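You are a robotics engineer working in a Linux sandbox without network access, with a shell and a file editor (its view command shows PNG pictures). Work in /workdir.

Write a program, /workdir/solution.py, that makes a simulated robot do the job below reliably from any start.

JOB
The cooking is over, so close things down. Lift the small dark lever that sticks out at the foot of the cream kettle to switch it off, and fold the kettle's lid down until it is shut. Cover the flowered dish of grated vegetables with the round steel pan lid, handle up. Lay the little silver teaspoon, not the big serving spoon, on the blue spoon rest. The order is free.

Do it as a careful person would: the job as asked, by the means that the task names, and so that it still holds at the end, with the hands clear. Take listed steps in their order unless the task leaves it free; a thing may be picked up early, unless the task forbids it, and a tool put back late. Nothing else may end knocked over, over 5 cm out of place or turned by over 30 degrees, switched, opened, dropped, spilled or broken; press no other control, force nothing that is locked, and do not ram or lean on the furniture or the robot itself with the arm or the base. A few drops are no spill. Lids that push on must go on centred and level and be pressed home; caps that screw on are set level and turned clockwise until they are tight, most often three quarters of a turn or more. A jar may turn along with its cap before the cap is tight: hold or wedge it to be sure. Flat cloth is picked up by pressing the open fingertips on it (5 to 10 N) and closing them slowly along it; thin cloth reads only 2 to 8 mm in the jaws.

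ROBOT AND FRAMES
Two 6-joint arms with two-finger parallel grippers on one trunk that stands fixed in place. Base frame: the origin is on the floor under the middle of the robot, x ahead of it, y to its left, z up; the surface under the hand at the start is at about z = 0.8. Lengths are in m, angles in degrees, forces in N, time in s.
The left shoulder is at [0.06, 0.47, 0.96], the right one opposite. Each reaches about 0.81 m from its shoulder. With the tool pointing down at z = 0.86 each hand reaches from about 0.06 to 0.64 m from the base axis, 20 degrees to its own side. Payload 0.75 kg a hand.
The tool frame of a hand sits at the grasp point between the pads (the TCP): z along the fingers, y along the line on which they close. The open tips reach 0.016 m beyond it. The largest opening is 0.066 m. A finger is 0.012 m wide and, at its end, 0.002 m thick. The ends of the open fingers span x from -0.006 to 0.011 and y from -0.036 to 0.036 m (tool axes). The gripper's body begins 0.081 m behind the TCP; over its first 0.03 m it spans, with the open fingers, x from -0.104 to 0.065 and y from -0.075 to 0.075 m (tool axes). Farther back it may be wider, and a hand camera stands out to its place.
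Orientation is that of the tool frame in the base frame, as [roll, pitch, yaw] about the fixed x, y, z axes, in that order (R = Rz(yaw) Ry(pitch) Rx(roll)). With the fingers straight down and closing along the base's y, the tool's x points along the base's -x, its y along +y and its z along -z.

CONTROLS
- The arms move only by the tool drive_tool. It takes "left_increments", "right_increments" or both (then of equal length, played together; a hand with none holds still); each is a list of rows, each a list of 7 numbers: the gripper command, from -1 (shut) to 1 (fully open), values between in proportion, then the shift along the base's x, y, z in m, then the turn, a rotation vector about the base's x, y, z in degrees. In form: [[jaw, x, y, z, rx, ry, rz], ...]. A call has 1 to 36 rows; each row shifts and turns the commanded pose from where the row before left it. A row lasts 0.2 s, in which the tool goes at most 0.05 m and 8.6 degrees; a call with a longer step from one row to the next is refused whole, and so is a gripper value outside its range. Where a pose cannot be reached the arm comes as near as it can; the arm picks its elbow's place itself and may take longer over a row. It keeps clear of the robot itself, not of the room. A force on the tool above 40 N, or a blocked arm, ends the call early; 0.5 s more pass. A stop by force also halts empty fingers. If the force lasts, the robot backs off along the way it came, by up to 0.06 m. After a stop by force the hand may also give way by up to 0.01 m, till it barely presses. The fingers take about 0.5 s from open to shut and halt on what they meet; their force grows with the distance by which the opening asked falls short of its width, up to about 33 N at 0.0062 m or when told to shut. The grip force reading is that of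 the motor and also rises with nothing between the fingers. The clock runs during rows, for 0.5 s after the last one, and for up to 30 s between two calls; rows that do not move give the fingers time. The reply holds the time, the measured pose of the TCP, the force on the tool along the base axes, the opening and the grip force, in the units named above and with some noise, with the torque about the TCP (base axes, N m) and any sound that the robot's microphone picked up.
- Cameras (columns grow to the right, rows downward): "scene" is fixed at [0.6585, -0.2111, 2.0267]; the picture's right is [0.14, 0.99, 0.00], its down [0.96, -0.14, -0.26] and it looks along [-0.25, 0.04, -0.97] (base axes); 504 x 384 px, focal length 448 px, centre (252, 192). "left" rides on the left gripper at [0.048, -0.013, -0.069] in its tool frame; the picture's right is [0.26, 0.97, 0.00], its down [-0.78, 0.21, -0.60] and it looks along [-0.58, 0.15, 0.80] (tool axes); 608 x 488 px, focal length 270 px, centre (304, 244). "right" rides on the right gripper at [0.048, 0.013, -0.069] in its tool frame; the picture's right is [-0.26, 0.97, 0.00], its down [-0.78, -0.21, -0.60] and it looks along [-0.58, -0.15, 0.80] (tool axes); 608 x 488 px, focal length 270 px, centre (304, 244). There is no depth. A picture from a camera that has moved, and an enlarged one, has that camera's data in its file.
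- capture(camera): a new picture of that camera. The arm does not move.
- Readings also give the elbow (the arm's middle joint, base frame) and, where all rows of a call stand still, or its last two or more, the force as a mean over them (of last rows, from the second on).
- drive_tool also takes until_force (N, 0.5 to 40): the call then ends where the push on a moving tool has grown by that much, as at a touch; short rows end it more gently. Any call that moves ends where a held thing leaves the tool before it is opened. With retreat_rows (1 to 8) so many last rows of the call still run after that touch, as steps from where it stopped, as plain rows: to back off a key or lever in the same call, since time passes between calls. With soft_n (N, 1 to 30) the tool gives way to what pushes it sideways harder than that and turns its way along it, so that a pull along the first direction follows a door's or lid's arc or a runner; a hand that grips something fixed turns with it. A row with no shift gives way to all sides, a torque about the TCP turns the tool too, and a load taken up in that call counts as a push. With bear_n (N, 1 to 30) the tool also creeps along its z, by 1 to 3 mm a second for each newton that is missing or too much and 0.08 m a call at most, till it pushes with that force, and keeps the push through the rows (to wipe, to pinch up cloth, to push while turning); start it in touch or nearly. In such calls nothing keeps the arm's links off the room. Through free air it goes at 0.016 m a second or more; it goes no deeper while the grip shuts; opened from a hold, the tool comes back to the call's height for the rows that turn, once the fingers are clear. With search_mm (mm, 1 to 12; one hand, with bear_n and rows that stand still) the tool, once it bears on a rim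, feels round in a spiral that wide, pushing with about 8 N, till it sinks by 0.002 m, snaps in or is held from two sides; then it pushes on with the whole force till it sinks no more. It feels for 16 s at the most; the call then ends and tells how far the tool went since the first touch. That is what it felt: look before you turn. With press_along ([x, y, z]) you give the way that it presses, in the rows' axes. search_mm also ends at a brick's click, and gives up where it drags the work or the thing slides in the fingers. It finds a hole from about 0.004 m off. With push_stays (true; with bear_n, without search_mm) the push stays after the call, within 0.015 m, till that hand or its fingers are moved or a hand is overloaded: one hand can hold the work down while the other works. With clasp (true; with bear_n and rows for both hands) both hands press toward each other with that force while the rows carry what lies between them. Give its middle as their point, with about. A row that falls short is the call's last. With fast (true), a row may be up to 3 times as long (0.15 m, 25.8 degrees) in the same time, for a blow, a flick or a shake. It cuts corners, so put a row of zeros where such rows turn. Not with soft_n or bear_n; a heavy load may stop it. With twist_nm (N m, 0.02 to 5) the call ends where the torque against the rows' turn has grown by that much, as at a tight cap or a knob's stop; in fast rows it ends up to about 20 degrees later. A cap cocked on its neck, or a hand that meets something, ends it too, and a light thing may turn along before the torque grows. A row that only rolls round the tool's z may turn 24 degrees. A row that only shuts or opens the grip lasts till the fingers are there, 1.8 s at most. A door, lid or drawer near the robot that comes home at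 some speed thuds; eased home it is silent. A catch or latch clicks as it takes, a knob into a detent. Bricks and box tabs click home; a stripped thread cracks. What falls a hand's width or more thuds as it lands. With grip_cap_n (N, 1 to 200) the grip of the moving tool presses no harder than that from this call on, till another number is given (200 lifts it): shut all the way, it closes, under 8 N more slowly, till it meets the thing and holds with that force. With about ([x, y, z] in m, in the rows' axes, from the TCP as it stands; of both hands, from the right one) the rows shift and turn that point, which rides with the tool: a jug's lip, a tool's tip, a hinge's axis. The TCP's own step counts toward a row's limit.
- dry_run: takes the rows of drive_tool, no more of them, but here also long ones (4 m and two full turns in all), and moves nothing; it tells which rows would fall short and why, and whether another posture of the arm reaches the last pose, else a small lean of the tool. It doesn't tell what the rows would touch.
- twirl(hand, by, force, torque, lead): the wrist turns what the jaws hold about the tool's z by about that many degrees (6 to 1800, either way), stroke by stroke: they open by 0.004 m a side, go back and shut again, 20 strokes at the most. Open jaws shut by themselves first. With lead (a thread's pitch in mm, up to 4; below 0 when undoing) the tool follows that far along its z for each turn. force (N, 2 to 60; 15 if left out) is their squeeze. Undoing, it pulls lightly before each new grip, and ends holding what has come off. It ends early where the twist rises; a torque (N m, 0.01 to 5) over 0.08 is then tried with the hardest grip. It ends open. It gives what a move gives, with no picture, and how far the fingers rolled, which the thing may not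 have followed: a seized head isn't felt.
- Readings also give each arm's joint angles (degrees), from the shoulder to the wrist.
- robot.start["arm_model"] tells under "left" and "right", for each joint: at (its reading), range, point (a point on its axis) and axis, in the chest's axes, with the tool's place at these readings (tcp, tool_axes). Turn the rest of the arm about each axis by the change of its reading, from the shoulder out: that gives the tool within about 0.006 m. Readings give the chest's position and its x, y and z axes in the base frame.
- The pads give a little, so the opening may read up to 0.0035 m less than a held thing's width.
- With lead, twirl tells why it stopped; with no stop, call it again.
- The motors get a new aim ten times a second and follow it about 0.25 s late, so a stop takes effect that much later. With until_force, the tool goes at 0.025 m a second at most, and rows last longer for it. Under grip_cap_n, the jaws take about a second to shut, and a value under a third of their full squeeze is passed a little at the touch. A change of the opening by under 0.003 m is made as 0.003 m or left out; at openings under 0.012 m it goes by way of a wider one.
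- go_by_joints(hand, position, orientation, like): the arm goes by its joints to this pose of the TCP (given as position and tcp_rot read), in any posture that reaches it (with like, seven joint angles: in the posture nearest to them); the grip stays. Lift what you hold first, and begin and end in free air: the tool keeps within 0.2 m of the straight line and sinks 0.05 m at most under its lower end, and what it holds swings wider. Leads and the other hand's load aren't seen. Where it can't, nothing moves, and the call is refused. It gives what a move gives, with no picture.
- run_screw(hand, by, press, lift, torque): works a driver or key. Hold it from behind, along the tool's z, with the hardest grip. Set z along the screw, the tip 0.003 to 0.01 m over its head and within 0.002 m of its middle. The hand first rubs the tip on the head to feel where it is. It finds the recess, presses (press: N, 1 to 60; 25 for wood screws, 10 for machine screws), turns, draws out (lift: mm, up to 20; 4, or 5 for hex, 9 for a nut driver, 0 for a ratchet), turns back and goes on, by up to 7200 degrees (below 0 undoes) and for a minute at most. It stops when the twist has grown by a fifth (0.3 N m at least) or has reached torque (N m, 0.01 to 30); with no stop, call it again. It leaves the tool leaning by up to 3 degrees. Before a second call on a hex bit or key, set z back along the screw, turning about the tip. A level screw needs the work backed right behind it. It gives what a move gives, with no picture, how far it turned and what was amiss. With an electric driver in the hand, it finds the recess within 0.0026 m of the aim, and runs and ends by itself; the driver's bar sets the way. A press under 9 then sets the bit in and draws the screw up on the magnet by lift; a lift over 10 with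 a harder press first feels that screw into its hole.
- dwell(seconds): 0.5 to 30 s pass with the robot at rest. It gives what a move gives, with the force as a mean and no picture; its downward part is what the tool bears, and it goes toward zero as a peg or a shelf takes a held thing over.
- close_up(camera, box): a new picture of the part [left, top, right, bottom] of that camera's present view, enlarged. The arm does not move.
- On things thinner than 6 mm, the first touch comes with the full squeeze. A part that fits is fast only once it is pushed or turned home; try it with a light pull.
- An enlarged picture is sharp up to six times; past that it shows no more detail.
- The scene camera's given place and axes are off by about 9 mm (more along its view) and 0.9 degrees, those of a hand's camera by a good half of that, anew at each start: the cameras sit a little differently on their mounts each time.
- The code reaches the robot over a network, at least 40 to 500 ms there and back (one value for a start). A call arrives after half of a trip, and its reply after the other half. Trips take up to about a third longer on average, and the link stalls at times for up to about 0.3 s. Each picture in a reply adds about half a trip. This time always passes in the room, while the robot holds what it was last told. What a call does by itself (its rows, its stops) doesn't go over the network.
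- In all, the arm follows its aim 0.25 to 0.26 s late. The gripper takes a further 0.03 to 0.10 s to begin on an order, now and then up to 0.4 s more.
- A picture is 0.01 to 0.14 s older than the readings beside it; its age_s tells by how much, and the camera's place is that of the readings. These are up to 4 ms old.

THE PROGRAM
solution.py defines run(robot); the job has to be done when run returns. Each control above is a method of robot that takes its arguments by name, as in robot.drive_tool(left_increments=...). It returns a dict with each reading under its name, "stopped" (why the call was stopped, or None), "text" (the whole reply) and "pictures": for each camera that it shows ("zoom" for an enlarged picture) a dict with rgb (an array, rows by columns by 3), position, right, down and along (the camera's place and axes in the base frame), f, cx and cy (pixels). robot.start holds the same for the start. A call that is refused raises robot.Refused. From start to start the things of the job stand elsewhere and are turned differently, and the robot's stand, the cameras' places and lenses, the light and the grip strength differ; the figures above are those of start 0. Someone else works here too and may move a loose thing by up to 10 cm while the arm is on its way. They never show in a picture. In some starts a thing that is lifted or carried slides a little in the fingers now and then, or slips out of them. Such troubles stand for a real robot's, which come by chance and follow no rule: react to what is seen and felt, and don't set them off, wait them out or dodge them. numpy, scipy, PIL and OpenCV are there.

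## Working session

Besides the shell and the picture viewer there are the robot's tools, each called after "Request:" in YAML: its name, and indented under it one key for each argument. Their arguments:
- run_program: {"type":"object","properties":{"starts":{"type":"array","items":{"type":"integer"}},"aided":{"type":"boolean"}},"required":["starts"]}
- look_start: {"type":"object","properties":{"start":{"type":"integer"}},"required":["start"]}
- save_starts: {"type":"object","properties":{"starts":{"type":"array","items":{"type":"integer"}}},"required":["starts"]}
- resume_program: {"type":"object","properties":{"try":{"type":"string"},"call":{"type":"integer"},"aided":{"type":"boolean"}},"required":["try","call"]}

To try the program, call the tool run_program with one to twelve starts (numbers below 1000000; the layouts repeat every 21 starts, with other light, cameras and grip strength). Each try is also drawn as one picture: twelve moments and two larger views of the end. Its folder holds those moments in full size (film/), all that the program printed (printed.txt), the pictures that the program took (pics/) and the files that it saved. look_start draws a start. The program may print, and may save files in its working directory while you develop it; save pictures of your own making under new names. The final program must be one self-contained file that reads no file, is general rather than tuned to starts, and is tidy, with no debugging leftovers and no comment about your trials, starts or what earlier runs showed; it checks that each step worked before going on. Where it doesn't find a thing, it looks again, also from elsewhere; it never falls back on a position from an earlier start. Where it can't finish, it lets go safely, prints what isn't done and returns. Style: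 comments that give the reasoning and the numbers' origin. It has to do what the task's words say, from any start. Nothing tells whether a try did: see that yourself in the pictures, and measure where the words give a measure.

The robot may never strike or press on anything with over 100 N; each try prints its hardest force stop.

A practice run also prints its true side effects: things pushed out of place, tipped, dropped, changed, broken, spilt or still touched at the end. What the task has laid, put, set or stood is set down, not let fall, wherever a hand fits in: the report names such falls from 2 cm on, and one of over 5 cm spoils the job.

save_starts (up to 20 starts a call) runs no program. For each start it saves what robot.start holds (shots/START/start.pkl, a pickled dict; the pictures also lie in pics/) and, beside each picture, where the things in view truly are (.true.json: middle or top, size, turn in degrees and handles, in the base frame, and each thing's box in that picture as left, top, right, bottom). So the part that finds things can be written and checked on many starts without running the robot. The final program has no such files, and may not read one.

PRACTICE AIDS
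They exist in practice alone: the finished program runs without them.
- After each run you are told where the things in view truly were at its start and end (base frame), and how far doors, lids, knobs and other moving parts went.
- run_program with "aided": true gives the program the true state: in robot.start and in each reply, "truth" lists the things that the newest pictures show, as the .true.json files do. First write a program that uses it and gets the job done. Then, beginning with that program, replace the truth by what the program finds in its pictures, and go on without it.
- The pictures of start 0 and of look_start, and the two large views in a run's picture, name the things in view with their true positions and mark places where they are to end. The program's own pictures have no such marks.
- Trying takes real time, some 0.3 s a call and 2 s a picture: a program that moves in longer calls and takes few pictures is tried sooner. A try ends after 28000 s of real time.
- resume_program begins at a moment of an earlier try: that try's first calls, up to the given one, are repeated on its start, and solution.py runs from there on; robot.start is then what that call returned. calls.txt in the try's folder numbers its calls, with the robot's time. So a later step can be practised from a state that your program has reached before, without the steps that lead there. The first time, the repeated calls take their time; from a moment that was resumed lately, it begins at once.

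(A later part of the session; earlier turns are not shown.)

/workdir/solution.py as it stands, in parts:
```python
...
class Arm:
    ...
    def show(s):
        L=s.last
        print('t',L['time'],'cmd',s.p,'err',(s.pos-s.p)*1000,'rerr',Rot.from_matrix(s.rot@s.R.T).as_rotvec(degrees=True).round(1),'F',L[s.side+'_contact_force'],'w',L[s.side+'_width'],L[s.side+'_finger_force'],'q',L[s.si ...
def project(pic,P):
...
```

```bash
mkdir -p /workdir/dev/src; cd /workdir/dev/src
cat > 00_head.py <<'E'
"""Close the kitchen down: teaspoon on its rest, kettle off and shut, pan lid on the dish.

Everything is measured in one frame: the counter as the scene camera shows it.  The hand
camera finds its own place in that frame by matching the wood grain, which calibrates the
arm to about a millimetre.  The right arm does all the work.  Lengths are in m.
"""
import copy
import itertools

import cv2
import numpy as np
from scipy.ndimage import map_coordinates
from scipy.optimize import least_squares, minimize

TOP = 0.8                                    # height of the counter, from the task
UP = np.array([0.0, 0.0, 1.0])
FULL_OPENING = 0.066
# In the tool's axes.  The task gives the camera's place and the reach of the tips; their
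# middle lies 0.0043 m along x, by the fingers' outline in the hand camera.
TIP = np.array([0.0043, 0.0, 0.016])
MOUNT = np.array([0.048, 0.013, -0.0685])


class Trouble(Exception):
    """A step did not work out; the message says how."""


E
cat > 10_geom.py <<'E'
# ---------------------------------------------------------------- geometry

def turn(vector):
    """Rotation matrix of a rotation vector in radians."""
    return cv2.Rodrigues(np.asarray(vector, float))[0]


def turn_vector(matrix):
    """Rotation vector of a rotation matrix; exact for small turns too."""
    half = np.array([matrix[2, 1] - matrix[1, 2], matrix[0, 2] - matrix[2, 0],
                     matrix[1, 0] - matrix[0, 1]]) / 2
    return half if np.trace(matrix) > 2.9999 else cv2.Rodrigues(matrix)[0].ravel()


def upright(matrix):
    """The nearest true rotation to axes that were given rounded."""
    u, _, vt = np.linalg.svd(matrix)
    return u @ vt


def heading(degrees):
    """Level unit vector in that direction."""
    return np.array([np.cos(np.radians(degrees)), np.sin(np.radians(degrees)), 0.0])


def bearing(vector):
    return float(np.degrees(np.arctan2(vector[1], vector[0])))


def wrap(degrees, period=360):
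    return (degrees + period / 2) % period - period / 2


def gap(a, b):
    """Distance between two places, seen from above."""
    return float(np.hypot(a[0] - b[0], a[1] - b[1]))


def at_height(place, z):
    return np.array([place[0], place[1], z])


def circle(centre, radius, count=72):
    angles = np.linspace(0, 2 * np.pi, count, endpoint=False)
    return centre + radius * np.stack([np.cos(angles), np.sin(angles), 0 * angles], -1)


def grid(centre, reach, step):
    """Level raster round a centre; its rows run along x and its columns along y."""
    x, y = (np.arange(-round(r / step), round(r / step) + 1) * step
            for r in np.broadcast_to(reach, 2))
    return centre + np.stack(np.broadcast_arrays(x[:, None], y[None, :], 0.0), -1)


def hand_pose(tip, yaw, lean=0.0, toward=None):
    """A pose of the hand as six numbers between which one can interpolate.

    They are the place of the fingertips, the lean as a level vector in degrees and the
    yaw, which is not wrapped, so that it also says which way round the wrist turns.  The
    fingers close across the yaw; the camera is on the side away from it.
    """
    return np.r_[tip, lean * heading(yaw if toward is None else toward)[:2], yaw]


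def hand_axes(pose):
    lean = turn(np.radians([pose[4], -pose[3], 0]))
    return lean @ turn(np.radians(pose[5]) * UP) @ np.diag([-1.0, 1.0, -1.0])


def shifted(pose, shift):
    return pose + np.r_[shift, 0, 0, 0]


def blur(image, sigma):
    return cv2.GaussianBlur(image, (0, 0), sigma)


def pick(image, pixels):
    """Values of a one-channel image at (column, row) places of any shape."""
    return map_coordinates(image, [pixels[..., 1], pixels[..., 0]], order=1, mode='nearest')


class View:
    """A picture with its camera's place.  'free' is 0 where the fingers hide the room."""

    def __init__(self, picture):
        self.rgb = np.asarray(picture['rgb'], np.float32)
        self.focal = float(picture['f'])
        self.centre = np.array([picture['cx'], picture['cy']], float) - 0.5
        self.place = np.array(picture['position'], float)
        self.axes = upright(np.column_stack([picture[k] for k in ('right', 'down', 'along')]))
        self.free = np.ones(self.rgb.shape[:2], np.float32)

    def moved(self, place, axes):
        other = copy.copy(self)
        other.place, other.axes = place, axes
        return other

    def project(self, points):
        local = (np.asarray(points, float) - self.place) @ self.axes
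        return self.centre + self.focal * local[..., :2] / np.maximum(local[..., 2:], 1e-3)

    def rays(self, pixels):
        flat = (np.asarray(pixels, float) - self.centre) / self.focal
        return np.concatenate([flat, np.ones(flat.shape[:-1] + (1,))], -1) @ self.axes.T

    def on_level(self, pixels, z):
        rays = self.rays(pixels)
        return self.place + rays * (z - self.place[2]) / rays[..., 2:]

    def sample(self, image, points):
        """The image's values where these points show; 0 outside the picture."""
        pixels = self.project(points).astype(np.float32)
        table = pixels if pixels.ndim == 3 else pixels[None]
        values = cv2.remap(image, table, None, cv2.INTER_LINEAR)
        return values if pixels.ndim == 3 else values[0]

    def sees(self, points):
        return self.sample(self.free, points) > 0.99


E
cat > 20_map.py <<'E'
# ---------------------------------------------------------------- the counter as a map

def wood(view):
    """1 where the picture shows bare counter: its red is 1.4 to 1.8 times its green."""
    red, green, blue = np.moveaxis(blur(view.rgb, 1) + 2, -1, 0)
    return ((red > 1.22 * green) & (red > 1.3 * blue) & (red > 30)) * view.free


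def grain(view, points, margin):
    """The wood's grain on a raster, coarse and fine, and where the raster shows wood.

    Red minus blue is free of the white glare, which differs between cameras.  Each band
    is scaled to the same contrast everywhere, so that exposure does not matter.
    """
    bare = cv2.erode(wood(view), np.ones((margin, margin)), borderValue=0)
    mask = (view.sample(bare, points) > 0.99).astype(np.float32)
    tone = np.log(np.maximum(view.rgb[..., 0] - view.rgb[..., 2], 0) + 8)
    tone = view.sample(tone, points)

    def mean(values, sigma):
        return blur(values * mask, sigma) / np.maximum(blur(mask, sigma), 1e-3)

    def band(small, large):
        detail = mean(tone, small) - mean(tone, large)
        return mask * detail / np.sqrt(mean(detail ** 2, 2 * large) + 1e-4)

    return band(2.2, 12), band(1, 6), mask


class CounterMap:
    """The grain of the counter from above, in which a hand camera can find its place."""

    STEP = 0.0015

    def __init__(self, views, centre, reach):
        points = grid(centre, reach, self.STEP)
        self.corner = points[0, 0]
        self.coarse, self.fine, self.mask = np.zeros((3,) + points.shape[:2], np.float32)
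        for view in views:
            inside = cv2.erode(view.sees(points).astype(np.uint8), np.ones((7, 7))) > 0
            for layer, part in zip((self.coarse, self.fine, self.mask), grain(view, points, 3)):
                layer[inside] = part[inside]

    def read(self, layer, points):
        cells = ((points - self.corner)[..., 1::-1] / self.STEP).astype(np.float32)
        table = cells if cells.ndim == 3 else cells[None]
        return cv2.remap(layer, table, None, cv2.INTER_LINEAR).reshape(points.shape[:-1])

    def patch(self, view):
        """The grain that a hand camera sees, out to where its view gets too flat."""
        below = at_height(view.place, TOP)
        reach = min(2.4 * (view.place[2] - TOP), 0.45)
        points = grid(below, reach, self.STEP)
        coarse, fine, mask = grain(view, points, 7)
        mask *= np.linalg.norm(points - below, axis=-1) < reach
        return points, coarse * mask, fine * mask, mask

    def candidates(self, view, points, values, mask, tilt, shift):
        """The best few camera poses within that tilt (degrees) and shift, by correlation."""
        step = 3 * self.STEP
        cells = np.argwhere(mask > 0)
        (top, left), (bottom, right) = cells.min(0), cells.max(0)
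        box = np.array([[left, top], [right, top], [right, bottom], [left, bottom]])
        marks = np.vstack([points[box[:, 1], box[:, 0]], points[mask > 0].mean(0)])
        centre = marks[:4].mean(0)
        raster = grid(centre, (marks[2] - centre)[:2], step)
        ground = self.read(self.coarse, grid(centre, (marks[2] - centre)[:2] + shift, step))
        slack = (np.array(ground.shape) - raster.shape[:2]) / 2
        found = []
        for angles in itertools.product(np.arange(-tilt, tilt + 1, 2.0), repeat=3):
            if np.linalg.norm(angles) > 1.15 * tilt:
                continue
            tipped = turn(np.radians(angles))
            rays = (marks - view.place) @ tipped.T
            landed = view.place + rays * (TOP - view.place[2]) / rays[:, 2:]
            back = marks[4] - landed[4]
            corners = (landed[:4] + back - raster[0, 0])[:, 1::-1] / step
            warp = cv2.getPerspectiveTransform(np.float32(box), np.float32(corners))
            piece = cv2.warpPerspective(values, warp, raster.shape[1::-1])
            _, peak, _, (column, row) = cv2.minMaxLoc(cv2.matchTemplate(ground, piece, cv2.TM_CCORR))
            offset = back + np.r_[([row, column] - slack) * step, 0]
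            found.append((peak / np.sqrt(np.sum(piece ** 2) + 1),
                          view.moved(view.place + offset, tipped @ view.axes)))
        return [guess for _, guess in sorted(found, key=lambda f: -f[0])[:6]]

    def align(self, view, rays, values, mask, layer):
        """Gauss-Newton fit of the camera's pose to one layer; rays are in its own axes."""
        skip = 1 + int(np.sqrt(mask.sum() / 8000))
        chosen = mask[::skip, ::skip] > 0
        rays, values = rays[::skip, ::skip][chosen], values[::skip, ::skip][chosen]
        if len(values) < 200:
            return 0.0, view, None
        slopes = [cv2.Sobel(layer, cv2.CV_32F, *d, scale=1 / 8 / self.STEP) for d in ((0, 1), (1, 0))]
        for _ in range(12):
            arms = rays @ view.axes.T
            arms *= (TOP - view.place[2]) / np.minimum(arms[:, 2:], -1e-3)
            points = view.place + arms
            mapped, known = self.read(layer, points), self.read(self.mask, points) > 0.99
            slope = np.column_stack([self.read(s, points) for s in slopes])
            slope = np.column_stack([slope, -np.sum(slope * arms[:, :2], 1) / arms[:, 2]])
            jacobian = np.column_stack([slope, np.cross(arms, slope)])
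            weight = known / (1 + ((values - mapped) / 0.7) ** 2)
            normal = jacobian.T @ (jacobian * weight[:, None])
            step = 1.3 * np.linalg.solve(normal + np.diag([1e4] * 3 + [1e2] * 3),
                                         jacobian.T @ (weight * (values - mapped)))
            view = view.moved(view.place + step[:3], turn(step[3:]) @ view.axes)
        values, mapped = values[known], mapped[known]
        match = values @ mapped / np.sqrt((values @ values) * (mapped @ mapped) + 1e-9)
        # The blur ties some ten cells together, so only every tenth counts as news.
        return match * min(1, known.mean() / 0.7), view, normal * skip ** 2 / 10

    def locate(self, view, tilt, shift):
        """(correlation, view at its true pose, information matrix of that pose)."""
        points, coarse, _, mask = self.patch(view)
        if mask.sum() < 2000:
            return 0.0, view, None
        rays = (points - view.place) @ view.axes
        guesses = self.candidates(view, points, coarse, mask, tilt, shift) if tilt else [view]
        result = max((self.align(g, rays, coarse, mask, self.coarse) for g in guesses),
                     key=lambda r: r[0])
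        for sharp in (False, True):
            view = result[1]
            if result[0] < 0.3 or view.place[2] < TOP + 0.02:
                return 0.0, view, None
            points, coarse, fine, mask = self.patch(view)
            result = self.align(view, (points - view.place) @ view.axes, fine if sharp else coarse,
                                mask, self.fine if sharp else self.coarse)
        return result


E
cat > 30_arm.py <<'E'
# ---------------------------------------------------------------- the arm

def read_axes(reply):
    roll, pitch, yaw = np.radians(reply['right_tcp_rot'])
    return turn([0, 0, yaw]) @ turn([0, pitch, 0]) @ turn([roll, 0, 0])


class Chain:
    """Kinematics of the right arm as its readings have it, for the fingertips."""

    def __init__(self, start):
        model = start['arm_model']['right']
        self.used = [i for i, (low, high) in enumerate(model['range']) if high > low]
        chest, frame = np.array(start['chest position']), np.array(start['chest axes']).T
        self.zero = np.radians(model['at'])[self.used]
        self.limits = np.radians(model['range'])[self.used]
        self.points = chest + np.array(model['point'])[self.used] @ frame.T
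        axes = np.array(model['axis'])[self.used] @ frame.T
        self.axes = axes / np.linalg.norm(axes, axis=1, keepdims=True)
        self.tool = upright(frame @ np.array(model['tool_axes']).T)
        self.tip = chest + frame @ model['tcp'] + self.tool @ TIP
        self.shoulder = self.points[1]

    def forward(self, joints):
        """(tip, tool axes, points on the joints, axes of the joints)."""
        rotation, shift, points, axes = np.eye(3), np.zeros(3), [], []
        for point, axis, angle in zip(self.points, self.axes, joints - self.zero):
            points.append(rotation @ point + shift)
            axes.append(rotation @ axis)
            rotation = rotation @ turn(axis * angle)
            shift = points[-1] - rotation @ point
        return rotation @ self.tip + shift, rotation @ self.tool, np.array(points), np.array(axes)

    def inverse(self, tip, tool, joints):
        """Joints for that pose, by Newton steps from the given ones; None if out of reach."""
        for _ in range(40):
            place, axes, points, spins = self.forward(joints)
            miss = np.r_[tip - place, turn_vector(tool @ axes.T)]
            if np.abs(miss).max() < 2e-5:
                return joints
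            jacobian = np.vstack([np.cross(spins, place - points).T, spins.T])
            step = np.linalg.solve(jacobian.T @ jacobian + 1e-6 * np.eye(6), jacobian.T @ miss)
            joints = joints + step * min(1, 0.3 / np.abs(step).max())
        return None


def finger_edges(view, camera, opening):
    """Pixels along the outline of both fingertips, and the normals that point off them.

    The corners and slopes are those of the fingers in the hand camera's pictures.
    """
    along = np.linspace(0.1, 0.9, 12)[:, None]
    pixels, normals = [], []
    for side in (-1, 1):
        outer, near, far = np.array([[0.0092, side * (opening / 2 + 0.0024), TIP[2]],
                                     [0.0092, side * opening / 2, TIP[2]],
                                     [-0.0006, side * opening / 2, TIP[2]]])
        for a, b in ((outer + 0.03 * np.array([0.203, side * 0.43, -1]), outer), (near, far),
                     (far, far + 0.03 * np.array([-0.36, side * 0.1, -1]))):
            line = view.project(a + along * (b - a) - camera[..., None, :])
            run = line[..., -1:, :] - line[..., :1, :]
            run *= side / np.linalg.norm(run, axis=-1, keepdims=True)
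            pixels.append(line)
            normals.append(np.broadcast_to(run[..., ::-1] * [-1, 1], line.shape))
    return np.concatenate(pixels, -2), np.concatenate(normals, -2)


def find_mount(views, lens, opening):
    """Where the hand camera really sits, from the outline of the open fingers.

    The fingers are black and stay put, so the brightest of several views shows them
    against a light ground.  The mount may be a centimetre or more from the given one.
    """
    image = blur(np.max([v.rgb.max(-1) for v in views], 0), 1)
    view = views[0].moved(np.zeros(3), lens)
    offsets = np.arange(-0.015, 0.0151, 0.0015)
    trials = MOUNT + np.array(list(itertools.product(offsets, repeat=3)))
    pixels, normals = finger_edges(view, trials, opening)
    soft = np.log(blur(image, 2) + 15)
    inside, outside = pick(soft, pixels - 5 * normals), pick(soft, pixels + 5 * normals)
    mount = trials[np.argmax(np.mean(np.minimum(outside - inside, 0.7) - 0.5 * inside, 1))]
    for reach in (8, 4, 3):
        pixels, normals = finger_edges(view, mount, opening)
        across = np.arange(-reach, reach + 0.1, 0.25)
        probes = pixels[:, None] + across[:, None] * normals[:, None]
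        rise = pick(image, probes + normals[:, None]) - pick(image, probes - normals[:, None])
        edges, clear = pixels + across[rise.argmax(1), None] * normals, rise.max(1) > 15
        mount = least_squares(
            lambda m: np.r_[clear * np.sum((finger_edges(view, m, opening)[0] - edges) * normals, 1),
                            (m - MOUNT) / 0.01], mount, loss='soft_l1', x_scale=1e-3).x
    return mount


class Arm:
    """The right arm, moved and read in the frame of the counter's map."""

    # Spread of what is calibrated: six joint offsets (the task says 2 to 6 degrees at the
    # hand), and the map's shift, turn and scale, from the scene camera's 9 mm and 0.9 degrees.
    SPREAD = np.array([0.04] * 6 + [0.02] * 3 + [0.015] * 3 + [0.012])
    PIVOT = np.array([0.45, -0.2, TOP])

    def __init__(self, robot):
        self.robot = robot
        self.chain = Chain(robot.start)
        self.errors = np.zeros(len(self.SPREAD))
        self.sightings = []
        self.mount = MOUNT
        self.lens = read_axes(robot.start).T @ View(robot.start['pictures']['right']).axes
        self.play = np.zeros(6)
        self.order = FULL_OPENING
        self.note(robot.start)
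        self.yaw = np.degrees(self.joints[0] - self.joints[5])

    def note(self, reply):
        """Take over the readings; the pose is read finer than the joints, so refine them."""
        self.reply = reply
        self.opening = reply['right_width']
        joints = np.radians(reply['right_joint angles'])[self.chain.used]
        axes = read_axes(reply)
        finer = self.chain.inverse(reply['right_position'] + axes @ TIP, axes, joints)
        self.joints = joints if finer is None or np.abs(finer - joints).max() > 0.05 else finer

    # -- where the hand truly is

    def placed(self, joints, errors=None):
        """Tip and tool axes in the map at these readings."""
        errors = self.errors if errors is None else errors
        tip, axes, _, _ = self.chain.forward(joints + errors[:6])
        twist = turn(errors[9:12])
        return self.PIVOT + errors[6:9] + (1 + errors[12]) * twist @ (tip - self.PIVOT), twist @ axes

    def camera(self, joints, errors=None):
        tip, axes = self.placed(joints, errors)
        return tip + axes @ (self.mount - TIP), axes @ self.lens

    @property
    def tip(self):
        return self.placed(self.joints)[0]

    @property
    def pose(self):
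        tip, axes = self.placed(self.joints)
        lean = np.degrees(np.arccos(np.clip(-axes[2, 2], -1, 1)))
        pose = hand_pose(tip, 0, lean, bearing(axes[:, 2]))
        yaw = bearing((axes @ hand_axes(pose).T @ hand_axes(pose) @ [0, 1, 0]) @ hand_axes(pose) * [-1, 1, 1]) - 90
        pose[5] = self.yaw + wrap(yaw - self.yaw)
        return pose

    def misfit(self, sighting, errors):
        joints, seen, whiten = sighting
        place, axes = self.camera(joints, errors)
        return whiten @ np.r_[place - seen.place, turn_vector(axes @ seen.axes.T)]

    def learn(self, joints, seen, information):
        """Fit the arm's errors to all poses at which the hand camera has found itself."""
        # No fit of rigid links is better than about 1 mm and a quarter of a degree.
        floor = np.diag([0.001] * 3 + [0.004] * 3) ** 2
        spread = np.linalg.inv(information + np.eye(6)) + floor
        self.sightings.append((joints, seen, np.linalg.inv(np.linalg.cholesky(spread))))
        self.errors = least_squares(
            lambda e: np.concatenate([self.misfit(s, e) for s in self.sightings] + [e / self.SPREAD]),
            self.errors, x_scale=self.SPREAD, loss='soft_l1', f_scale=2.5).x

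    def picture(self):
        """A new picture of the hand camera, at its calibrated pose and with the fingers masked."""
        view = View(self.robot.capture(camera='right')['pictures']['right'])
        own = view.moved(self.mount, self.lens)
        for side in (-1, 1):
            wedge = [[x, side * (self.opening / 2 + y), z]
                     for xs, ys, z in (((-0.003, 0.012), (-0.002, 0.005), 0.018),
                                       ((-0.03, 0.026), (-0.002, 0.036), -0.058))
                     for x in xs for y in ys]
            hull = cv2.convexHull(np.int32(own.project(wedge)))
            cv2.fillConvexPoly(view.free, hull, 0)
        return view.moved(*self.camera(self.joints))

    # -- planning

    def joints_for(self, pose, near):
        """Readings at which the hand has that pose, or None where the arm can't hold it."""
        errors = self.errors
        back = turn(errors[9:12]).T
        tip = self.PIVOT + back @ (pose[:3] - self.PIVOT - errors[6:9]) / (1 + errors[12])
        joints = self.chain.inverse(tip, back @ hand_axes(pose), near + errors[:6])
        if joints is None:
            return None
        joints = joints - errors[:6]
        room = np.minimum(joints - self.chain.limits[:, 0], self.chain.limits[:, 1] - joints)
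        return joints if room.min() > np.radians(3) else None

    def route(self, poses, speed, joints):
        """Joints for each row along straight lines through the poses; None if out of reach."""
        rows = []
        for a, b in zip(poses, poses[1:]):
            # A row lasts 0.2 s; 6 degrees leave room for the friction's share under its 8.6.
            count = int(np.ceil(max(np.linalg.norm((b - a)[:3]) / (0.2 * speed),
                                    np.linalg.norm((b - a)[3:]) / 6, 1)))
            for share in np.arange(1, count + 1) / count:
                joints = self.joints_for(a + share * (b - a), joints)
                if joints is None:
                    return None
                rows.append(joints)
        return rows

    # -- moving

    def friction(self, joints):
        """How far each joint trails its command; the shoulder's grows with its load."""
        reach = gap(self.chain.forward(joints)[0], self.chain.shoulder)
        return np.radians([0.12, 0.35 + 1.2 * reach, 0.42, 0.18, 0.18, 0.18])

    def commanded(self, joints):
        tip, axes, _, _ = self.chain.forward(joints + self.play)
        return tip - axes @ TIP, axes

    def drive(self, rows, **options):
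        reply = self.robot.drive_tool(right_increments=np.array(rows, float).tolist(), **options)
        self.note(reply)
        if reply['stopped'] or 'out of reach' in reply['text']:
            self.play = np.zeros(6)
            raise Trouble('the arm stopped: %s' % (reply['stopped'] or 'out of reach'))

    def follow(self, route, extra=0.0):
        """Drive through these readings, leading each joint by its friction.

        The rows start from where the hand is read to be, so whatever else holds it off
        its command (sag, a load) is carried along and needs no model.
        """
        jaw = 2 * self.order / FULL_OPENING - 1
        joints, rows = self.joints, []
        place, axes = self.commanded(joints)
        for goal in route:
            band = self.friction(goal)
            self.play = np.clip(self.play + 8 * (goal - joints) + extra, -band, band)
            joints = goal
            next_place, next_axes = self.commanded(joints + extra)
            step = np.r_[next_place - place, np.degrees(turn_vector(next_axes @ axes.T))]
            parts = int(np.ceil(max(np.linalg.norm(step[:3]) / 0.048, np.linalg.norm(step[3:]) / 8.4, 1)))
            rows += [np.r_[jaw, step / parts]] * parts
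            place, axes = next_place, next_axes
        rows.append(np.r_[jaw, np.zeros(6)])
        for first in range(0, len(rows), 36):
            self.drive(rows[first:first + 36])

    def move(self, *poses, speed=0.15, within=None):
        """Go through the poses; with 'within', creep on till the tips are that near."""
        route = self.route((self.pose,) + poses, speed, self.joints)
        if route is None:
            raise Trouble('the way is out of reach')
        self.yaw = poses[-1][5]
        self.follow(route)
        stuck = np.zeros(6, bool)
        for _ in range(5 if within else 0):
            if np.linalg.norm(self.tip - poses[-1][:3]) < within:
                break
            before, miss = self.joints, route[-1] - self.joints
            # A joint that did not answer a small step is still inside its friction.
            self.follow(route[-1:], stuck * np.sign(miss) * np.radians(0.15))
            stuck = (np.abs(self.joints - before) < 0.3 * np.abs(miss)) & (np.abs(miss) > np.radians(0.1))

    def set_opening(self, opening, **options):
        self.order = opening
        self.drive([np.r_[2 * opening / FULL_OPENING - 1, np.zeros(6)]] * 2, **options)


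E
python3 - <<'E'
import re
p='/workdir/dev/src/30_arm.py'; s=open(p).read()
old=s[s.index("        yaw = bearing((axes @"):s.index("        pose[5] = self.yaw")]
s=s.replace(old,"        closing = hand_axes(pose).T @ axes[:, 1]\n        yaw = bearing([closing[1], closing[0]])\n")
open(p,'w').write(s)
E
cd /workdir
cat > dev/build.sh <<'E'
#!/bin/bash
# build.sh [test file]: solution.py = sources (+ logger and a test driver while developing)
cd /workdir
cat dev/src/*.py > dev/lib.py
if [ -n "$1" ]; then cat dev/lib.py "$@" dev/spy.py > solution.py; else cp dev/lib.py solution.py; fi
python3 -m py_compile solution.py && wc -l solution.py
E
chmod +x dev/build.sh
cat > dev/spy.py <<'E'

import pickle as _pk, traceback as _tb, time as _time
LOG={'calls':[],'notes':[]}
def _strip(r):
    r=dict(r)
    if r.get('pictures'): r['pictures']={k:{a:(b if a!='rgb' else cv2.imencode('.png',b)[1]) for a,b in p.items()} for k,p in r['pictures'].items()}
    return r
def mark(tag,**k): LOG['notes'].append((len(LOG['calls']),tag,k))
class Spy:
    def __init__(s,r): s._r=r; s.start=r.start; s.Refused=r.Refused; s.truth={}; s._t(r.start); LOG['start']=_strip(r.start)
    def _t(s,r):
        for t in r.get('truth') or []: s.truth[t['name']]=t
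    def __getattr__(s,n):
        f=getattr(s._r,n)
        def g(**k):
            try: r=f(**k)
            except s.Refused as e:
                LOG['calls'].append((n,k,{'refused':str(e)})); raise
            s._t(r); LOG['calls'].append((n,k,_strip(r))); return r
        return g
_run=run
def run(robot):
    t=_time.process_time()
    try: _run(Spy(robot))
    except Exception: print(_tb.format_exc()[-1500:])
    print('calls',len(LOG['calls']),'pics',sum(c[0] in('capture','close_up') for c in LOG['calls']),'cpu %.0f'%(_time.process_time()-t))
    _pk.dump(LOG,open('log.pkl','wb'))
E
cat > dev/ld.py <<'E'
import pickle,cv2,glob,sys,time,numpy as np
sys.path.insert(0,'/workdir/dev')
from lib import *
np.set_printoptions(precision=4,suppress=True,linewidth=200)
def _un(r):
    for p in (r.get('pictures') or {}).values():
        if p['rgb'].ndim<3: p['rgb']=cv2.imdecode(p['rgb'],1)
    return r
def load(d):
    L=pickle.load(open(d+'/log.pkl','rb')); _un(L['start'])
    for c in L['calls']: _un(c[2])
    return L
def pic(r): return list(r['pictures'].values())[0]
def show(ims,cols=4,scale=1,path='/workdir/tmp/m.png'):
    out=[]
    for im in ims:
        im=np.asarray(im,np.float32)
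        if im.ndim==2: im=np.dstack([im]*3)
        out.append(cv2.resize(np.clip(im,0,255).astype(np.uint8),None,fx=scale,fy=scale,interpolation=cv2.INTER_AREA if scale<1 else cv2.INTER_CUBIC))
    h=max(i.shape[0] for i in out); w=max(i.shape[1] for i in out)
    W=np.zeros((h*((len(out)+cols-1)//cols),w*cols,3),np.uint8)
    for k,i in enumerate(out): W[h*(k//cols):h*(k//cols)+i.shape[0],w*(k%cols):w*(k%cols)+i.shape[1]]=i
    cv2.imwrite(path,W[...,::-1])
def dots(im,uv,col=(0,255,0),r=1):
    for u in np.reshape(uv,(-1,2)):
        if np.abs(u).max()<5000: cv2.circle(im,(int(round(u[0]*8)),int(round(u[1]*8))),int(r*8),col,-1,cv2.LINE_AA,3)
def text(im,t,y=16): cv2.putText(im,str(t),(4,y),0,.5,(255,255,0),1,cv2.LINE_AA)
def u8(v): return np.ascontiguousarray(v.rgb.astype(np.uint8))
E
cat dev/src/*.py > dev/lib.py
cat > tmp/a.py <<'E'
import sys; sys.path.insert(0,'dev')
from ld import *
class R: pass
M=pickle.load(open('tmp/mounts.pkl','rb'))
for s in (0,2,3):
    st,tiles,out=pickle.load(open(f'runs/006_start{s}/out.pkl','rb'))
    r=R(); r.start=st; a=Arm(r)
    for P in (hand_pose([.35,-.3,.9],40,30,70),hand_pose([.35,-.3,.9],-70,20,0)):
        a.joints=a.joints_for(P,a.joints); a.yaw=P[5]; assert np.abs(a.pose-P).max()<.01,(a.pose,P)
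    t=time.time(); m=CounterMap([View(pic(x)) for x in tiles[:5]],np.array([.52,-.2,TOP]),(.36,.6)); print('map',time.time()-t)
    t=time.time(); a.mount=find_mount([View(pic(out[i])) for i in (0,4,7)],a.lens,.0659); print((a.mount-MOUNT)*1e3,M[s][:3]*1e3,time.time()-t)
    for i in (0,4,6,7,8,10,11,12,15,16,17,18):
        o=out[i]; a.note(o['read']); r.capture=lambda camera:o; v=a.picture(); t=time.time()
        n=len(a.sightings)
        c,u,H=m.locate(v,*((8,.07) if n==0 else (4,.03) if n<3 else (0,0)))
        t=time.time()-t
        if c>.6: a.learn(a.joints,u,H)
        tip=lambda w:w.place+w.axes@a.lens.T@(TIP-a.mount)
        print(i,'%.2f'%c,'%.1fs'%t,((tip(u)-tip(v))*1e3).round(1),np.degrees(turn_vector(u.axes@v.axes.T)).round(2))
    print(np.degrees(a.errors[:6]),a.errors[6:])
im=u8(v); im[v.free==0,1]+=80; show([im])
E
python3 tmp/a.py
```

```text
map 0.7824263572692871
[-2.1769  1.0843 -1.8991] [-2.3702 -0.77   -2.7714] 0.24677157402038574
0 0.95 1.4s [0.2 3.6 1.5] [ 1.14 -0.8   1.65]
4 0.89 0.7s [3.8 3.3 0.5] [ 0.11 -0.08  0.32]
6 0.83 0.5s [-0.8  0.5  0.1] [-0.99  0.7   0.38]
7 0.97 0.4s [-0.3  0.  -0.2] [ 0.09 -1.49  0.25]
8 0.88 0.6s [1.1 1.  0.1] [ 1.02 -0.06 -0.  ]
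10 0.83 0.6s [ 0.2 -0.3 -0.3] [-0.95  0.76  0.18]
11 0.81 0.5s [-0.9  1.1  0.9] [0.56 0.33 0.33]
12 0.70 0.3s [-0.2  0.5  0.6] [0.55 0.13 0.52]
15 0.80 0.6s [-2.  -1.1 -1.7] [-0.12  0.57  0.67]
16 0.91 0.6s [-1.6  0.6  0.4] [-0.03  0.29 -0.07]
17 0.89 0.6s [-1.2  0.9  1.1] [0.04 0.41 0.29]
18 0.91 0.3s [-1.8  0.1  1.6] [0.17 0.31 0.71]
[ 0.29    0.2624 -0.2768  0.29   -0.6091 -2.1085] [-0.0021  0.0082  0.0016  0.0038  0.0059 -0.0014  0.0112]
map 0.8835954666137695
[-7.8725  3.0679  1.1819] [-8.2916  3.4011  1.062 ] 0.24087047576904297
0 0.62 1.3s [-12.3   0.7  -3.2] [ 2.89 -2.9  -1.88]
4 0.85 0.7s [-2.7  3.3  0.8] [ 0.78  0.27 -0.14]
6 0.89 0.5s [-1.4  0.3  0.5] [-0.49 -0.19 -0.18]
7 0.96 0.4s [-0.3 -1.   0.2] [ 0.49 -0.05 -0.11]
8 0.91 0.6s [-0.7  0.7 -2.4] [-0.    0.29  0.05]
10 0.89 0.5s [-0.7  1.1  0.8] [-0.47 -0.04  0.02]
11 0.88 0.6s [-0.8 -0.2  0.5] [-0.13  0.08 -0.11]
12 0.87 0.3s [-0.5 -0.8 -0.1] [-0.06 -0.26  0.04]
15 0.87 0.6s [0.  0.1 2.7] [-0.41  0.33 -0.1 ]
16 0.92 0.6s [ 0.  -0.2 -0.2] [-0.09  0.   -0.01]
17 0.87 0.6s [-0.1 -1.3  0.7] [-0.22  0.1  -0.13]
18 0.88 0.3s [-0.5 -2.9  0.3] [-0.17 -0.13 -0.01]
[-0.722   0.4602 -0.546   3.7999 -1.681  -0.4915] [-0.0242 -0.0064  0.0025  0.0074  0.0032 -0.0037 -0.0008]
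map 0.8705124855041504
[4.3813 1.167  3.3714] [4.1758 2.263  3.4955] 0.2203984260559082
0 0.95 1.3s [ 3.5  2.8 -1.7] [-2.89 -0.17 -1.79]
4 0.89 0.7s [-2.9  3.1  1.9] [ 0.22 -0.24 -0.22]
6 0.90 0.5s [-1.9  1.1  0.5] [ 0.1  -0.36 -0.22]
7 0.96 0.3s [ 0.6 -1.2 -0.2] [ 0.06  0.59 -0.17]
8 0.87 0.6s [-0.9  0.5  0.6] [-0.32  0.07 -0.  ]
10 0.84 0.5s [-1.   1.   0.7] [ 0.16 -0.32  0.04]
11 0.85 0.5s [0.  0.4 0.5] [-0.24 -0.09 -0.07]
12 0.81 0.2s [ 0.3 -0.6 -0.3] [-0.11  0.04 -0.07]
15 0.85 0.6s [-0.2  0.2  2.3] [-0.19  0.   -0.4 ]
16 0.93 0.6s [ 0.4 -0.  -0.3] [-0.11 -0.12 -0.01]
17 0.91 0.5s [1.6 0.4 1.3] [-0.19 -0.15 -0.18]
18 0.94 0.2s [ 0.3 -0.6  0.9] [-0.17 -0.13 -0.15]
[ 0.6717  0.5431 -0.2908 -1.7314 -1.1896  3.5131] [-0.0002  0.0083  0.0034  0.0014 -0.0058 -0.0002  0.0026]
```

View /workdir/tmp/m.png

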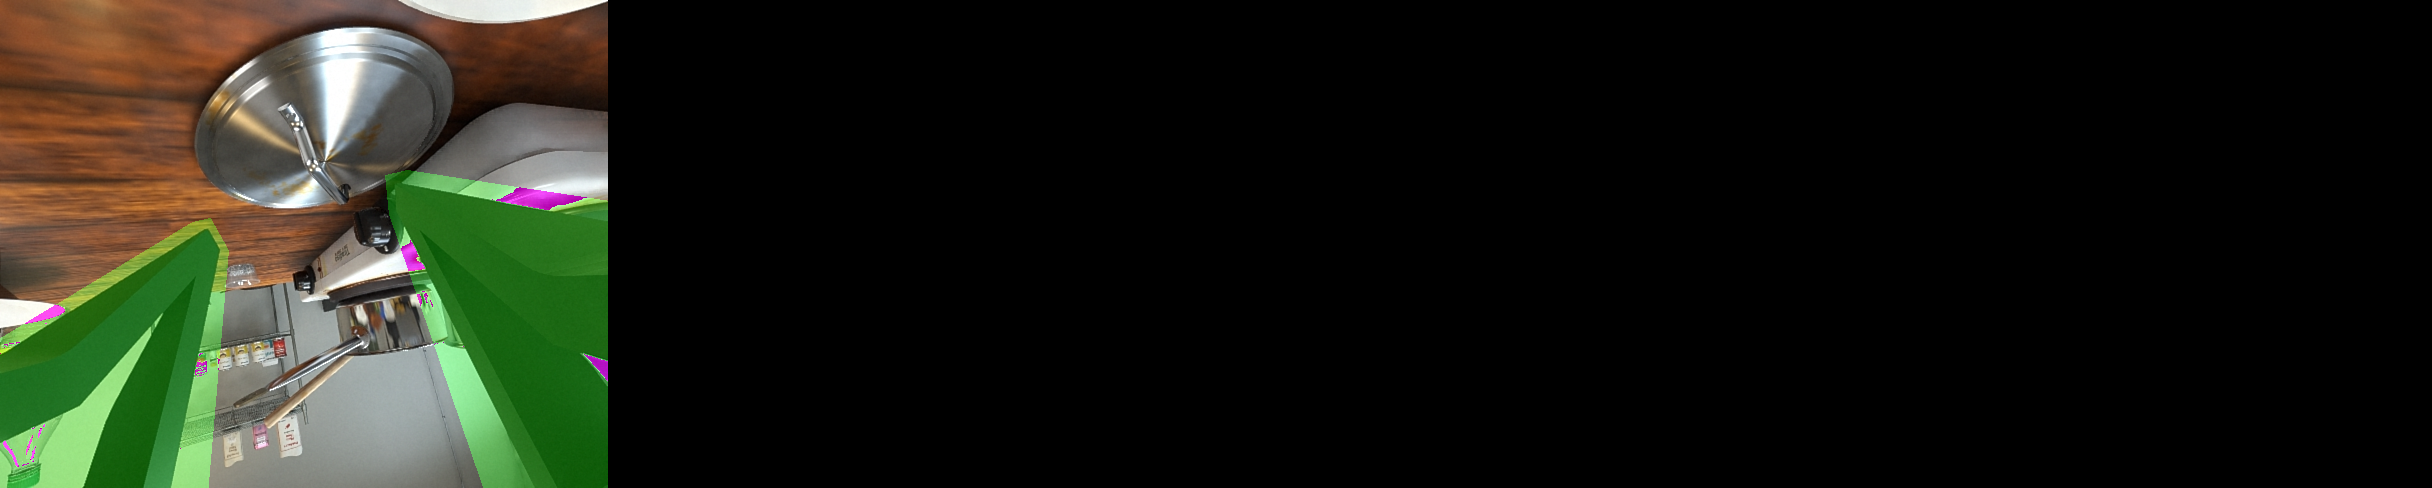

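```bash
cd /workdir; python3 - <<'E'
p='/workdir/dev/src/30_arm.py'; s=open(p).read()
s=s.replace("""    # hand), and the map's shift, turn and scale, from the scene camera's 9 mm and 0.9 degrees.
    SPREAD = np.array([0.04] * 6 + [0.02] * 3 + [0.015] * 3 + [0.012])""","""    # hand); the map's shift, turn and scale, from the scene camera's 9 mm and 0.9 degrees;
    # and the hand camera's turn on its mount, a good half of that.
    SPREAD = np.array([0.04] * 6 + [0.02] * 3 + [0.015] * 3 + [0.012] + [0.008] * 3)""")
s=s.replace("""        tip, axes = self.placed(joints, errors)
        return tip + axes @ (self.mount - TIP), axes @ self.lens""","""        errors = self.errors if errors is None else errors
        tip, axes = self.placed(joints, errors)
        axes = axes @ turn(errors[13:])
        return tip + axes @ (self.mount - TIP), axes @ self.lens""")
open(p,'w').write(s)
E
cat > dev/src/25_scene.py <<'E'
def scene_view(robot, centre, reach, detail):
    """The scene camera's view of a patch of the counter, pieced together from close-ups.

    'detail' is the size of a pixel on the counter.  Each close-up has an exposure of its
    own, so each is scaled to the whole picture's.
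    """
    whole = View(robot.capture(camera='scene')['pictures']['scene'])
    size = np.array(whole.rgb.shape[1::-1])
    wanted = whole.project(grid(centre, reach, 0.01)).reshape(-1, 2)
    wanted = np.clip(wanted, 0, size - 1)
    low, high = np.floor(wanted.min(0)), np.ceil(wanted.max(0)) + 1
    zoom = np.clip(np.linalg.norm(centre - whole.place) / whole.focal / detail, 1.2, 6)
    tile = np.round(size / zoom)
    view = copy.copy(whole)
    view.focal, view.centre = whole.focal * zoom, (whole.centre - low) * zoom
    columns, rows = np.int32((high - low) * zoom)
    points = view.place + view.rays(np.stack(np.meshgrid(np.arange(columns), np.arange(rows)), -1))
    view.rgb, view.free = whole.sample(whole.rgb, points), whole.sample(whole.free, points)
    counts = np.ceil(np.maximum((high - low - 4) / (tile - 4), 1)).astype(int)
    starts = [np.linspace(a, b - t, n) if n > 1 else [(a + b - t) / 2]
              for a, b, t, n in zip(low, high, tile, counts)]
    for corner in itertools.product(*starts):
        corner = np.clip(np.round(corner), 0, size - tile)
        if not np.all((wanted >= corner) & (wanted < corner + tile), 1).any():
            continue
        box = [int(edge) for edge in np.r_[corner, corner + tile]]
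        part = View(robot.close_up(camera='scene', box=box)['pictures']['zoom'])
        inside, pixels = part.sees(points), part.sample(part.rgb, points)
        view.rgb[inside] = pixels[inside] * view.rgb[inside].mean(0) / pixels[inside].mean(0)
    return view


E
cat > dev/t_data.py <<'E'
def run(robot):
    a=Arm(robot); T=robot.truth
    def go(*P,**k):
        n=len(LOG['calls']); a.move(*P,**k); mark('move',goal=P[-1],got=a.pose,n=len(LOG['calls'])-n,within=k.get('within'))
    go(hand_pose([0.27,-0.45,1.1],0),hand_pose([0.2,-0.7,1.08],-45),speed=.2)
    sv=scene_view(robot,np.array([.52,-.18,TOP]),(.32,.48),0.0011); mark('survey',view=sv.__dict__|{'rgb':sv.rgb.clip(0,255).astype(np.uint8),'free':sv.free.astype(np.uint8)})
    m=CounterMap([sv],np.array([.52,-.2,TOP]),(.4,.6))
    C=lambda n:np.array(T[n]['centre'])
    for n in ('kettle lid','steel pan lid','teaspoon','spoon rest','flowered bowl'):
        if n in T:
            v=scene_view(robot,C(n)-[0,0,.12*(n=='kettle lid')],.12 if n=='kettle lid' else .1,0.0006 if 0 else .0009 if n=='kettle lid' else .0008); mark('zoom',name=n,view=v.__dict__|{'rgb':v.rgb.clip(0,255).astype(np.uint8),'free':v.free.astype(np.uint8)})
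    def reg(q,v,name):
        n=len(a.sightings); v=v.moved(*a.camera(q))
        c,u,H=m.locate(v,*((8,.07) if n==0 else (4,.03) if n<3 else (0,0)))
        tip=lambda w:w.place+w.axes@a.lens.T@(TIP-a.mount)
        if c>.65: a.learn(q,u,H)
        mark('look',name=name,c=c,miss=tip(u)-tip(v),rmiss=turn_vector(u.axes@v.axes.T),seen=(u.place,u.axes),H=H,q=q,view=v.moved(*a.camera(q)).__dict__|{'rgb':v.rgb.astype(np.uint8),'free':v.free.astype(np.uint8)})
        return '%s %.2f %.1f;'%(name,c,np.linalg.norm(tip(u)-tip(v))*1e3)
    S=[]
    for P in (hand_pose([.30,-.62,.98],-30,10),hand_pose([.38,-.5,.94],-70,20,0),hand_pose([.36,-.42,.93],75,15,0),hand_pose([.30,-.25,.97],40,15)):
        go(P); S.append((a.joints,a.picture()))
    a.mount=find_mount([v for _,v in S],a.lens,a.opening)
    out=[reg(q,v,'cal') for q,v in S]
    def look(name,*P,**k):
        go(*P,**k); out.append(reg(a.joints,a.picture(),name))
    K=C('kettle lid')+[0,.053,0]; K[2]=TOP
    look('kside',hand_pose(K+[-.16,-.2,.22],50,35))
    lever=K+.1145*heading(210)+[0,0,.033]
    look('lever1',hand_pose(lever-.07*heading(30)+[0,0,.1],30,25),within=.0015)
    look('lever2',hand_pose(lever-.045*heading(30)+[0,0,.04],30,45),within=.0015)
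    go(hand_pose(lever-.08*heading(30)+[0,0,.12],30,25))
    sp=C('teaspoon'); y=wrap(T['teaspoon']['yaw']-30,180)+30
    lean=20 if gap(sp,K)<.24 else 0
    look('spoon1',hand_pose(sp+[-.02,-.02,.1],y,lean,bearing(K-sp)),within=.0015)
    a.set_opening(.03)
    look('spoon2',hand_pose(sp+[-.005,-.005,.04],y,lean,bearing(K-sp)),within=.0015)
    a.set_opening(.066)
    look('rest',hand_pose(sp+[-.02,-.04,.12],y,lean,bearing(K-sp)),hand_pose(C('spoon rest')+[0,0,.1],0),within=.0015)
    L=C('steel pan lid')
    look('lid1',hand_pose(L+[-.17,-.16,.12],30,25),within=.0015)
    look('lid2',hand_pose(L-.055*heading(41)+[0,0,.065],41,42),within=.0015)
    go(hand_pose(L+[-.17,-.16,.12],30,25))
    mark('end',errors=a.errors,mount=a.mount,lens=a.lens,truth=T)
    print(' '.join(out))
    print([(n[2]['n'],round(float(np.linalg.norm((n[2]['goal']-n[2]['got'])[:3]))*1e3,1)) for n in LOG['notes'] if n[1]=='move'])
E
dev/build.sh dev/t_data.py; python3 tmp/a.py | head -16
```

```text
651 solution.py
map 1.0050642490386963
[-2.1769  1.0843 -1.8991] [-2.3702 -0.77   -2.7714] 0.23049426078796387
0 0.95 1.3s [0.2 3.6 1.5] [ 1.14 -0.8   1.65]
4 0.89 0.8s [3.7 3.3 0.5] [ 0.11 -0.08  0.31]
6 0.83 0.5s [-0.7  0.5  0.1] [-0.81  0.53  0.31]
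7 0.97 0.4s [ 0.  -0.1 -0.3] [-0.16 -0.31  0.09]
8 0.88 0.6s [1.4 0.9 0.9] [ 0.22  0.03 -0.05]
10 0.83 0.6s [ 0.  -0.1  0.6] [-0.13  0.18  0.13]
11 0.81 0.5s [-0.3  0.6  0.6] [-0.24 -0.06 -0.15]
12 0.69 0.3s [-0.5 -0.8  0. ] [ 0.11 -0.07  0.01]
15 0.80 0.6s [-0.7 -0.6 -0.4] [-0.05  0.14  0.03]
16 0.91 0.6s [-0.1  1.1  0.3] [-0.2   0.01 -0.08]
17 0.89 0.6s [0.3 0.6 0.2] [-0.14  0.05 -0.12]
18 0.91 0.3s [-0.4 -0.7  0.4] [-0.01 -0.03  0.02]
[ 0.3599  0.2877 -0.4644 -0.2902 -0.5345 -1.5901] [-0.0028  0.008   0.0013  0.0008  0.0007 -0.0013  0.0079 -0.0175  0.006  -0.0011]
map 0.9185686111450195
```

Request:
run_program:
  starts: [0,1]
  aided: true

```text
start 0: the program ran to its end; ended at 72 s after 57 calls; force stops 0; side effects: none; picture: runs/008_start0/film.png
truly, at the start (base frame, m): kettle switch middle [0.344, -0.025, 0.829], turned to 14.0 degrees (shut 0.0, open 14.0); kettle lid middle [0.441, -0.023, 1.072], turned to 81.7 degrees (shut 0.0, open 82.0); steel pan lid middle [0.66, -0.182, 0.817], turned -90.0 degrees; flowered bowl middle [0.46, -0.2, 0.825], turned -90.0 degrees; teaspoon middle [0.281, -0.203, 0.807], turned -123.0 degrees; spoon rest middle [0.349, -0.418, 0.814], turned -77.0 degrees; place mat middle [0.362, 0.555, 0.803], turned -90.0 degrees; kettle middle [0.44, -0.002, 0.914], turned -90.0 degrees
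truly, at the end (base frame, m): kettle switch middle [0.344, -0.025, 0.829], turned to 14.0 degrees (shut 0.0, open 14.0); kettle lid middle [0.441, -0.023, 1.072], turned to 81.7 degrees (shut 0.0, open 82.0); steel pan lid middle [0.66, -0.182, 0.817], turned -90.0 degrees; flowered bowl middle [0.46, -0.2, 0.825], turned -90.0 degrees; teaspoon middle [0.336, -0.186, 0.807], turned -126.0 degrees; spoon rest middle [0.349, -0.418, 0.814], turned -77.0 degrees; sponge middle [0.55, -0.38, 0.816]; trivet middle [0.635, -0.51, 0.809], turned -90.0 degrees; small plate knob middle [0.711, -0.126, 0.842], turned to -0.0 degrees (shut 0.0, open -250.0); broad wooden spoon middle [0.639, -0.07, 0.973], turned -117.0 degrees; kettle middle [0.44, -0.002, 0.914], turned -90.0 degrees; place mat middle [0.362, 0.555, 0.803], turned -90.0 degrees; kettle base middle [0.44, 0.03, 0.811], turned -90.0 degrees; small saucepan middle [0.648, 0.057, 0.929], turned -90.0 degrees; pasta bowl middle [0.87, -0.54, 0.822], turned -90.0 degrees
truly, parts that move: kettle switch turns from 0 (shut) to 14 (open) degrees: 14 at the start, 14 to 14 on the way, 14 at the end; kettle lid turns from 0 (shut) to 82 (open) degrees: 81.7 at the start, 81.7 to 81.7 on the way, 81.7 at the end; small plate knob turns from 0 (shut) to -250 (open) degrees: -0 at the start, -0 to -0 on the way, -0 at the end; large plate knob turns from 0 (shut) to -250 (open) degrees: -0 at the start, -0 to -0 on the way, -0 at the end
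cal 0.45 5.6; cal 0.72 7.1; cal 0.89 2.0; cal 0.90 3.2; kside 0.82 1.0; lever1 0.84 0.1; lever2 0.67 1.5; spoon1 0.88 0.8; spoon2 0.85 1.4; rest 0.88 0.4; lid1 0.85 2.2; lid2 0.93 0.8;
[(1, 2.5), (1, 4.8), (1, 3.6), (1, 6.0), (1, 2.0), (1, 2.7), (2, 0.9), (2, 1.3), (1, 2.2), (5, 1.5), (4, 0.5), (2, 0.9), (2, 1.4), (3, 0.3), (1, 8.4)]
calls 57 pics 27 cpu 12

start 1: the program ran to its end; ended at 81 s after 54 calls; force stops 0; side effects: none; picture: runs/008_start1/film.png
truly, at the start (base frame, m): kettle switch middle [0.344, 0.075, 0.829], turned to 14.0 degrees (shut 0.0, open 14.0); kettle lid middle [0.441, 0.077, 1.072], turned to 81.7 degrees (shut 0.0, open 82.0); steel pan lid middle [0.66, -0.082, 0.817], turned -90.0 degrees; flowered bowl middle [0.426, -0.12, 0.825], turned 92.0 degrees; teaspoon middle [0.294, -0.045, 0.807], turned -83.0 degrees; spoon rest middle [0.369, -0.384, 0.814], turned 138.0 degrees; place mat middle [0.362, 0.655, 0.803], turned -90.0 degrees; kettle middle [0.44, 0.099, 0.914], turned -90.0 degrees
truly, at the end (base frame, m): kettle switch middle [0.344, 0.075, 0.829], turned to 14.0 degrees (shut 0.0, open 14.0); kettle lid middle [0.441, 0.077, 1.072], turned to 81.7 degrees (shut 0.0, open 82.0); steel pan lid middle [0.66, -0.082, 0.817], turned -90.0 degrees; flowered bowl middle [0.426, -0.12, 0.825], turned 92.0 degrees; teaspoon middle [0.294, -0.045, 0.807], turned -83.0 degrees; spoon rest middle [0.369, -0.384, 0.814], turned 138.0 degrees; sponge middle [0.55, -0.28, 0.816]; trivet middle [0.635, -0.41, 0.809], turned -90.0 degrees; small plate knob middle [0.711, -0.026, 0.842], turned to -0.0 degrees (shut 0.0, open -250.0); broad wooden spoon middle [0.639, 0.03, 0.973], turned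 -117.0 degrees; kettle middle [0.44, 0.099, 0.914], turned -90.0 degrees; kettle base middle [0.44, 0.13, 0.811], turned -90.0 degrees; small saucepan middle [0.648, 0.157, 0.929], turned -90.0 degrees; place mat middle [0.362, 0.655, 0.803], turned -90.0 degrees; pasta bowl middle [0.87, -0.44, 0.822], turned -90.0 degrees
truly, parts that move: kettle switch turns from 0 (shut) to 14 (open) degrees: 14 at the start, 14 to 14 on the way, 14 at the end; kettle lid turns from 0 (shut) to 82 (open) degrees: 81.7 at the start, 81.7 to 81.7 on the way, 81.7 at the end; small plate knob turns from 0 (shut) to -250 (open) degrees: -0 at the start, -0 to -0 on the way, -0 at the end; large plate knob turns from 0 (shut) to -250 (open) degrees: -0 at the start, -0 to -0 on the way, -0 at the end
cal 0.44 7.8; cal 0.77 6.8; cal 0.91 1.9; cal 0.92 3.2; kside 0.81 1.7; lever1 0.82 2.8; lever2 0.74 1.3; spoon1 0.84 1.1; spoon2 0.75 1.2; rest 0.90 0.4; lid1 0.86 1.4; lid2 0.92 1.2;
[(1, 2.2), (1, 2.2), (1, 3.2), (1, 7.1), (1, 7.2), (1, 3.7), (2, 1.0), (2, 0.5), (1, 4.8), (2, 0.7), (2, 0.6), (2, 0.9), (3, 0.5), (4, 0.8), (1, 9.9)]
calls 54 pics 27 cpu 12
```

```bash
cd /workdir; sed -i 's/np.array(\[.52,-.18,TOP\]),(.32,.48)/np.array([.52,-.22,TOP]),(.32,.52)/; s/hand_pose(\[.30,-.62,.98\],-30,10),hand_pose(\[.38,-.5,.94\],-70,20,0)/hand_pose([.33,-.56,.97],10,5),hand_pose([.40,-.42,.94],-70,20,0)/' dev/t_data.py; dev/build.sh dev/t_data.py
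```

```text
651 solution.py
```

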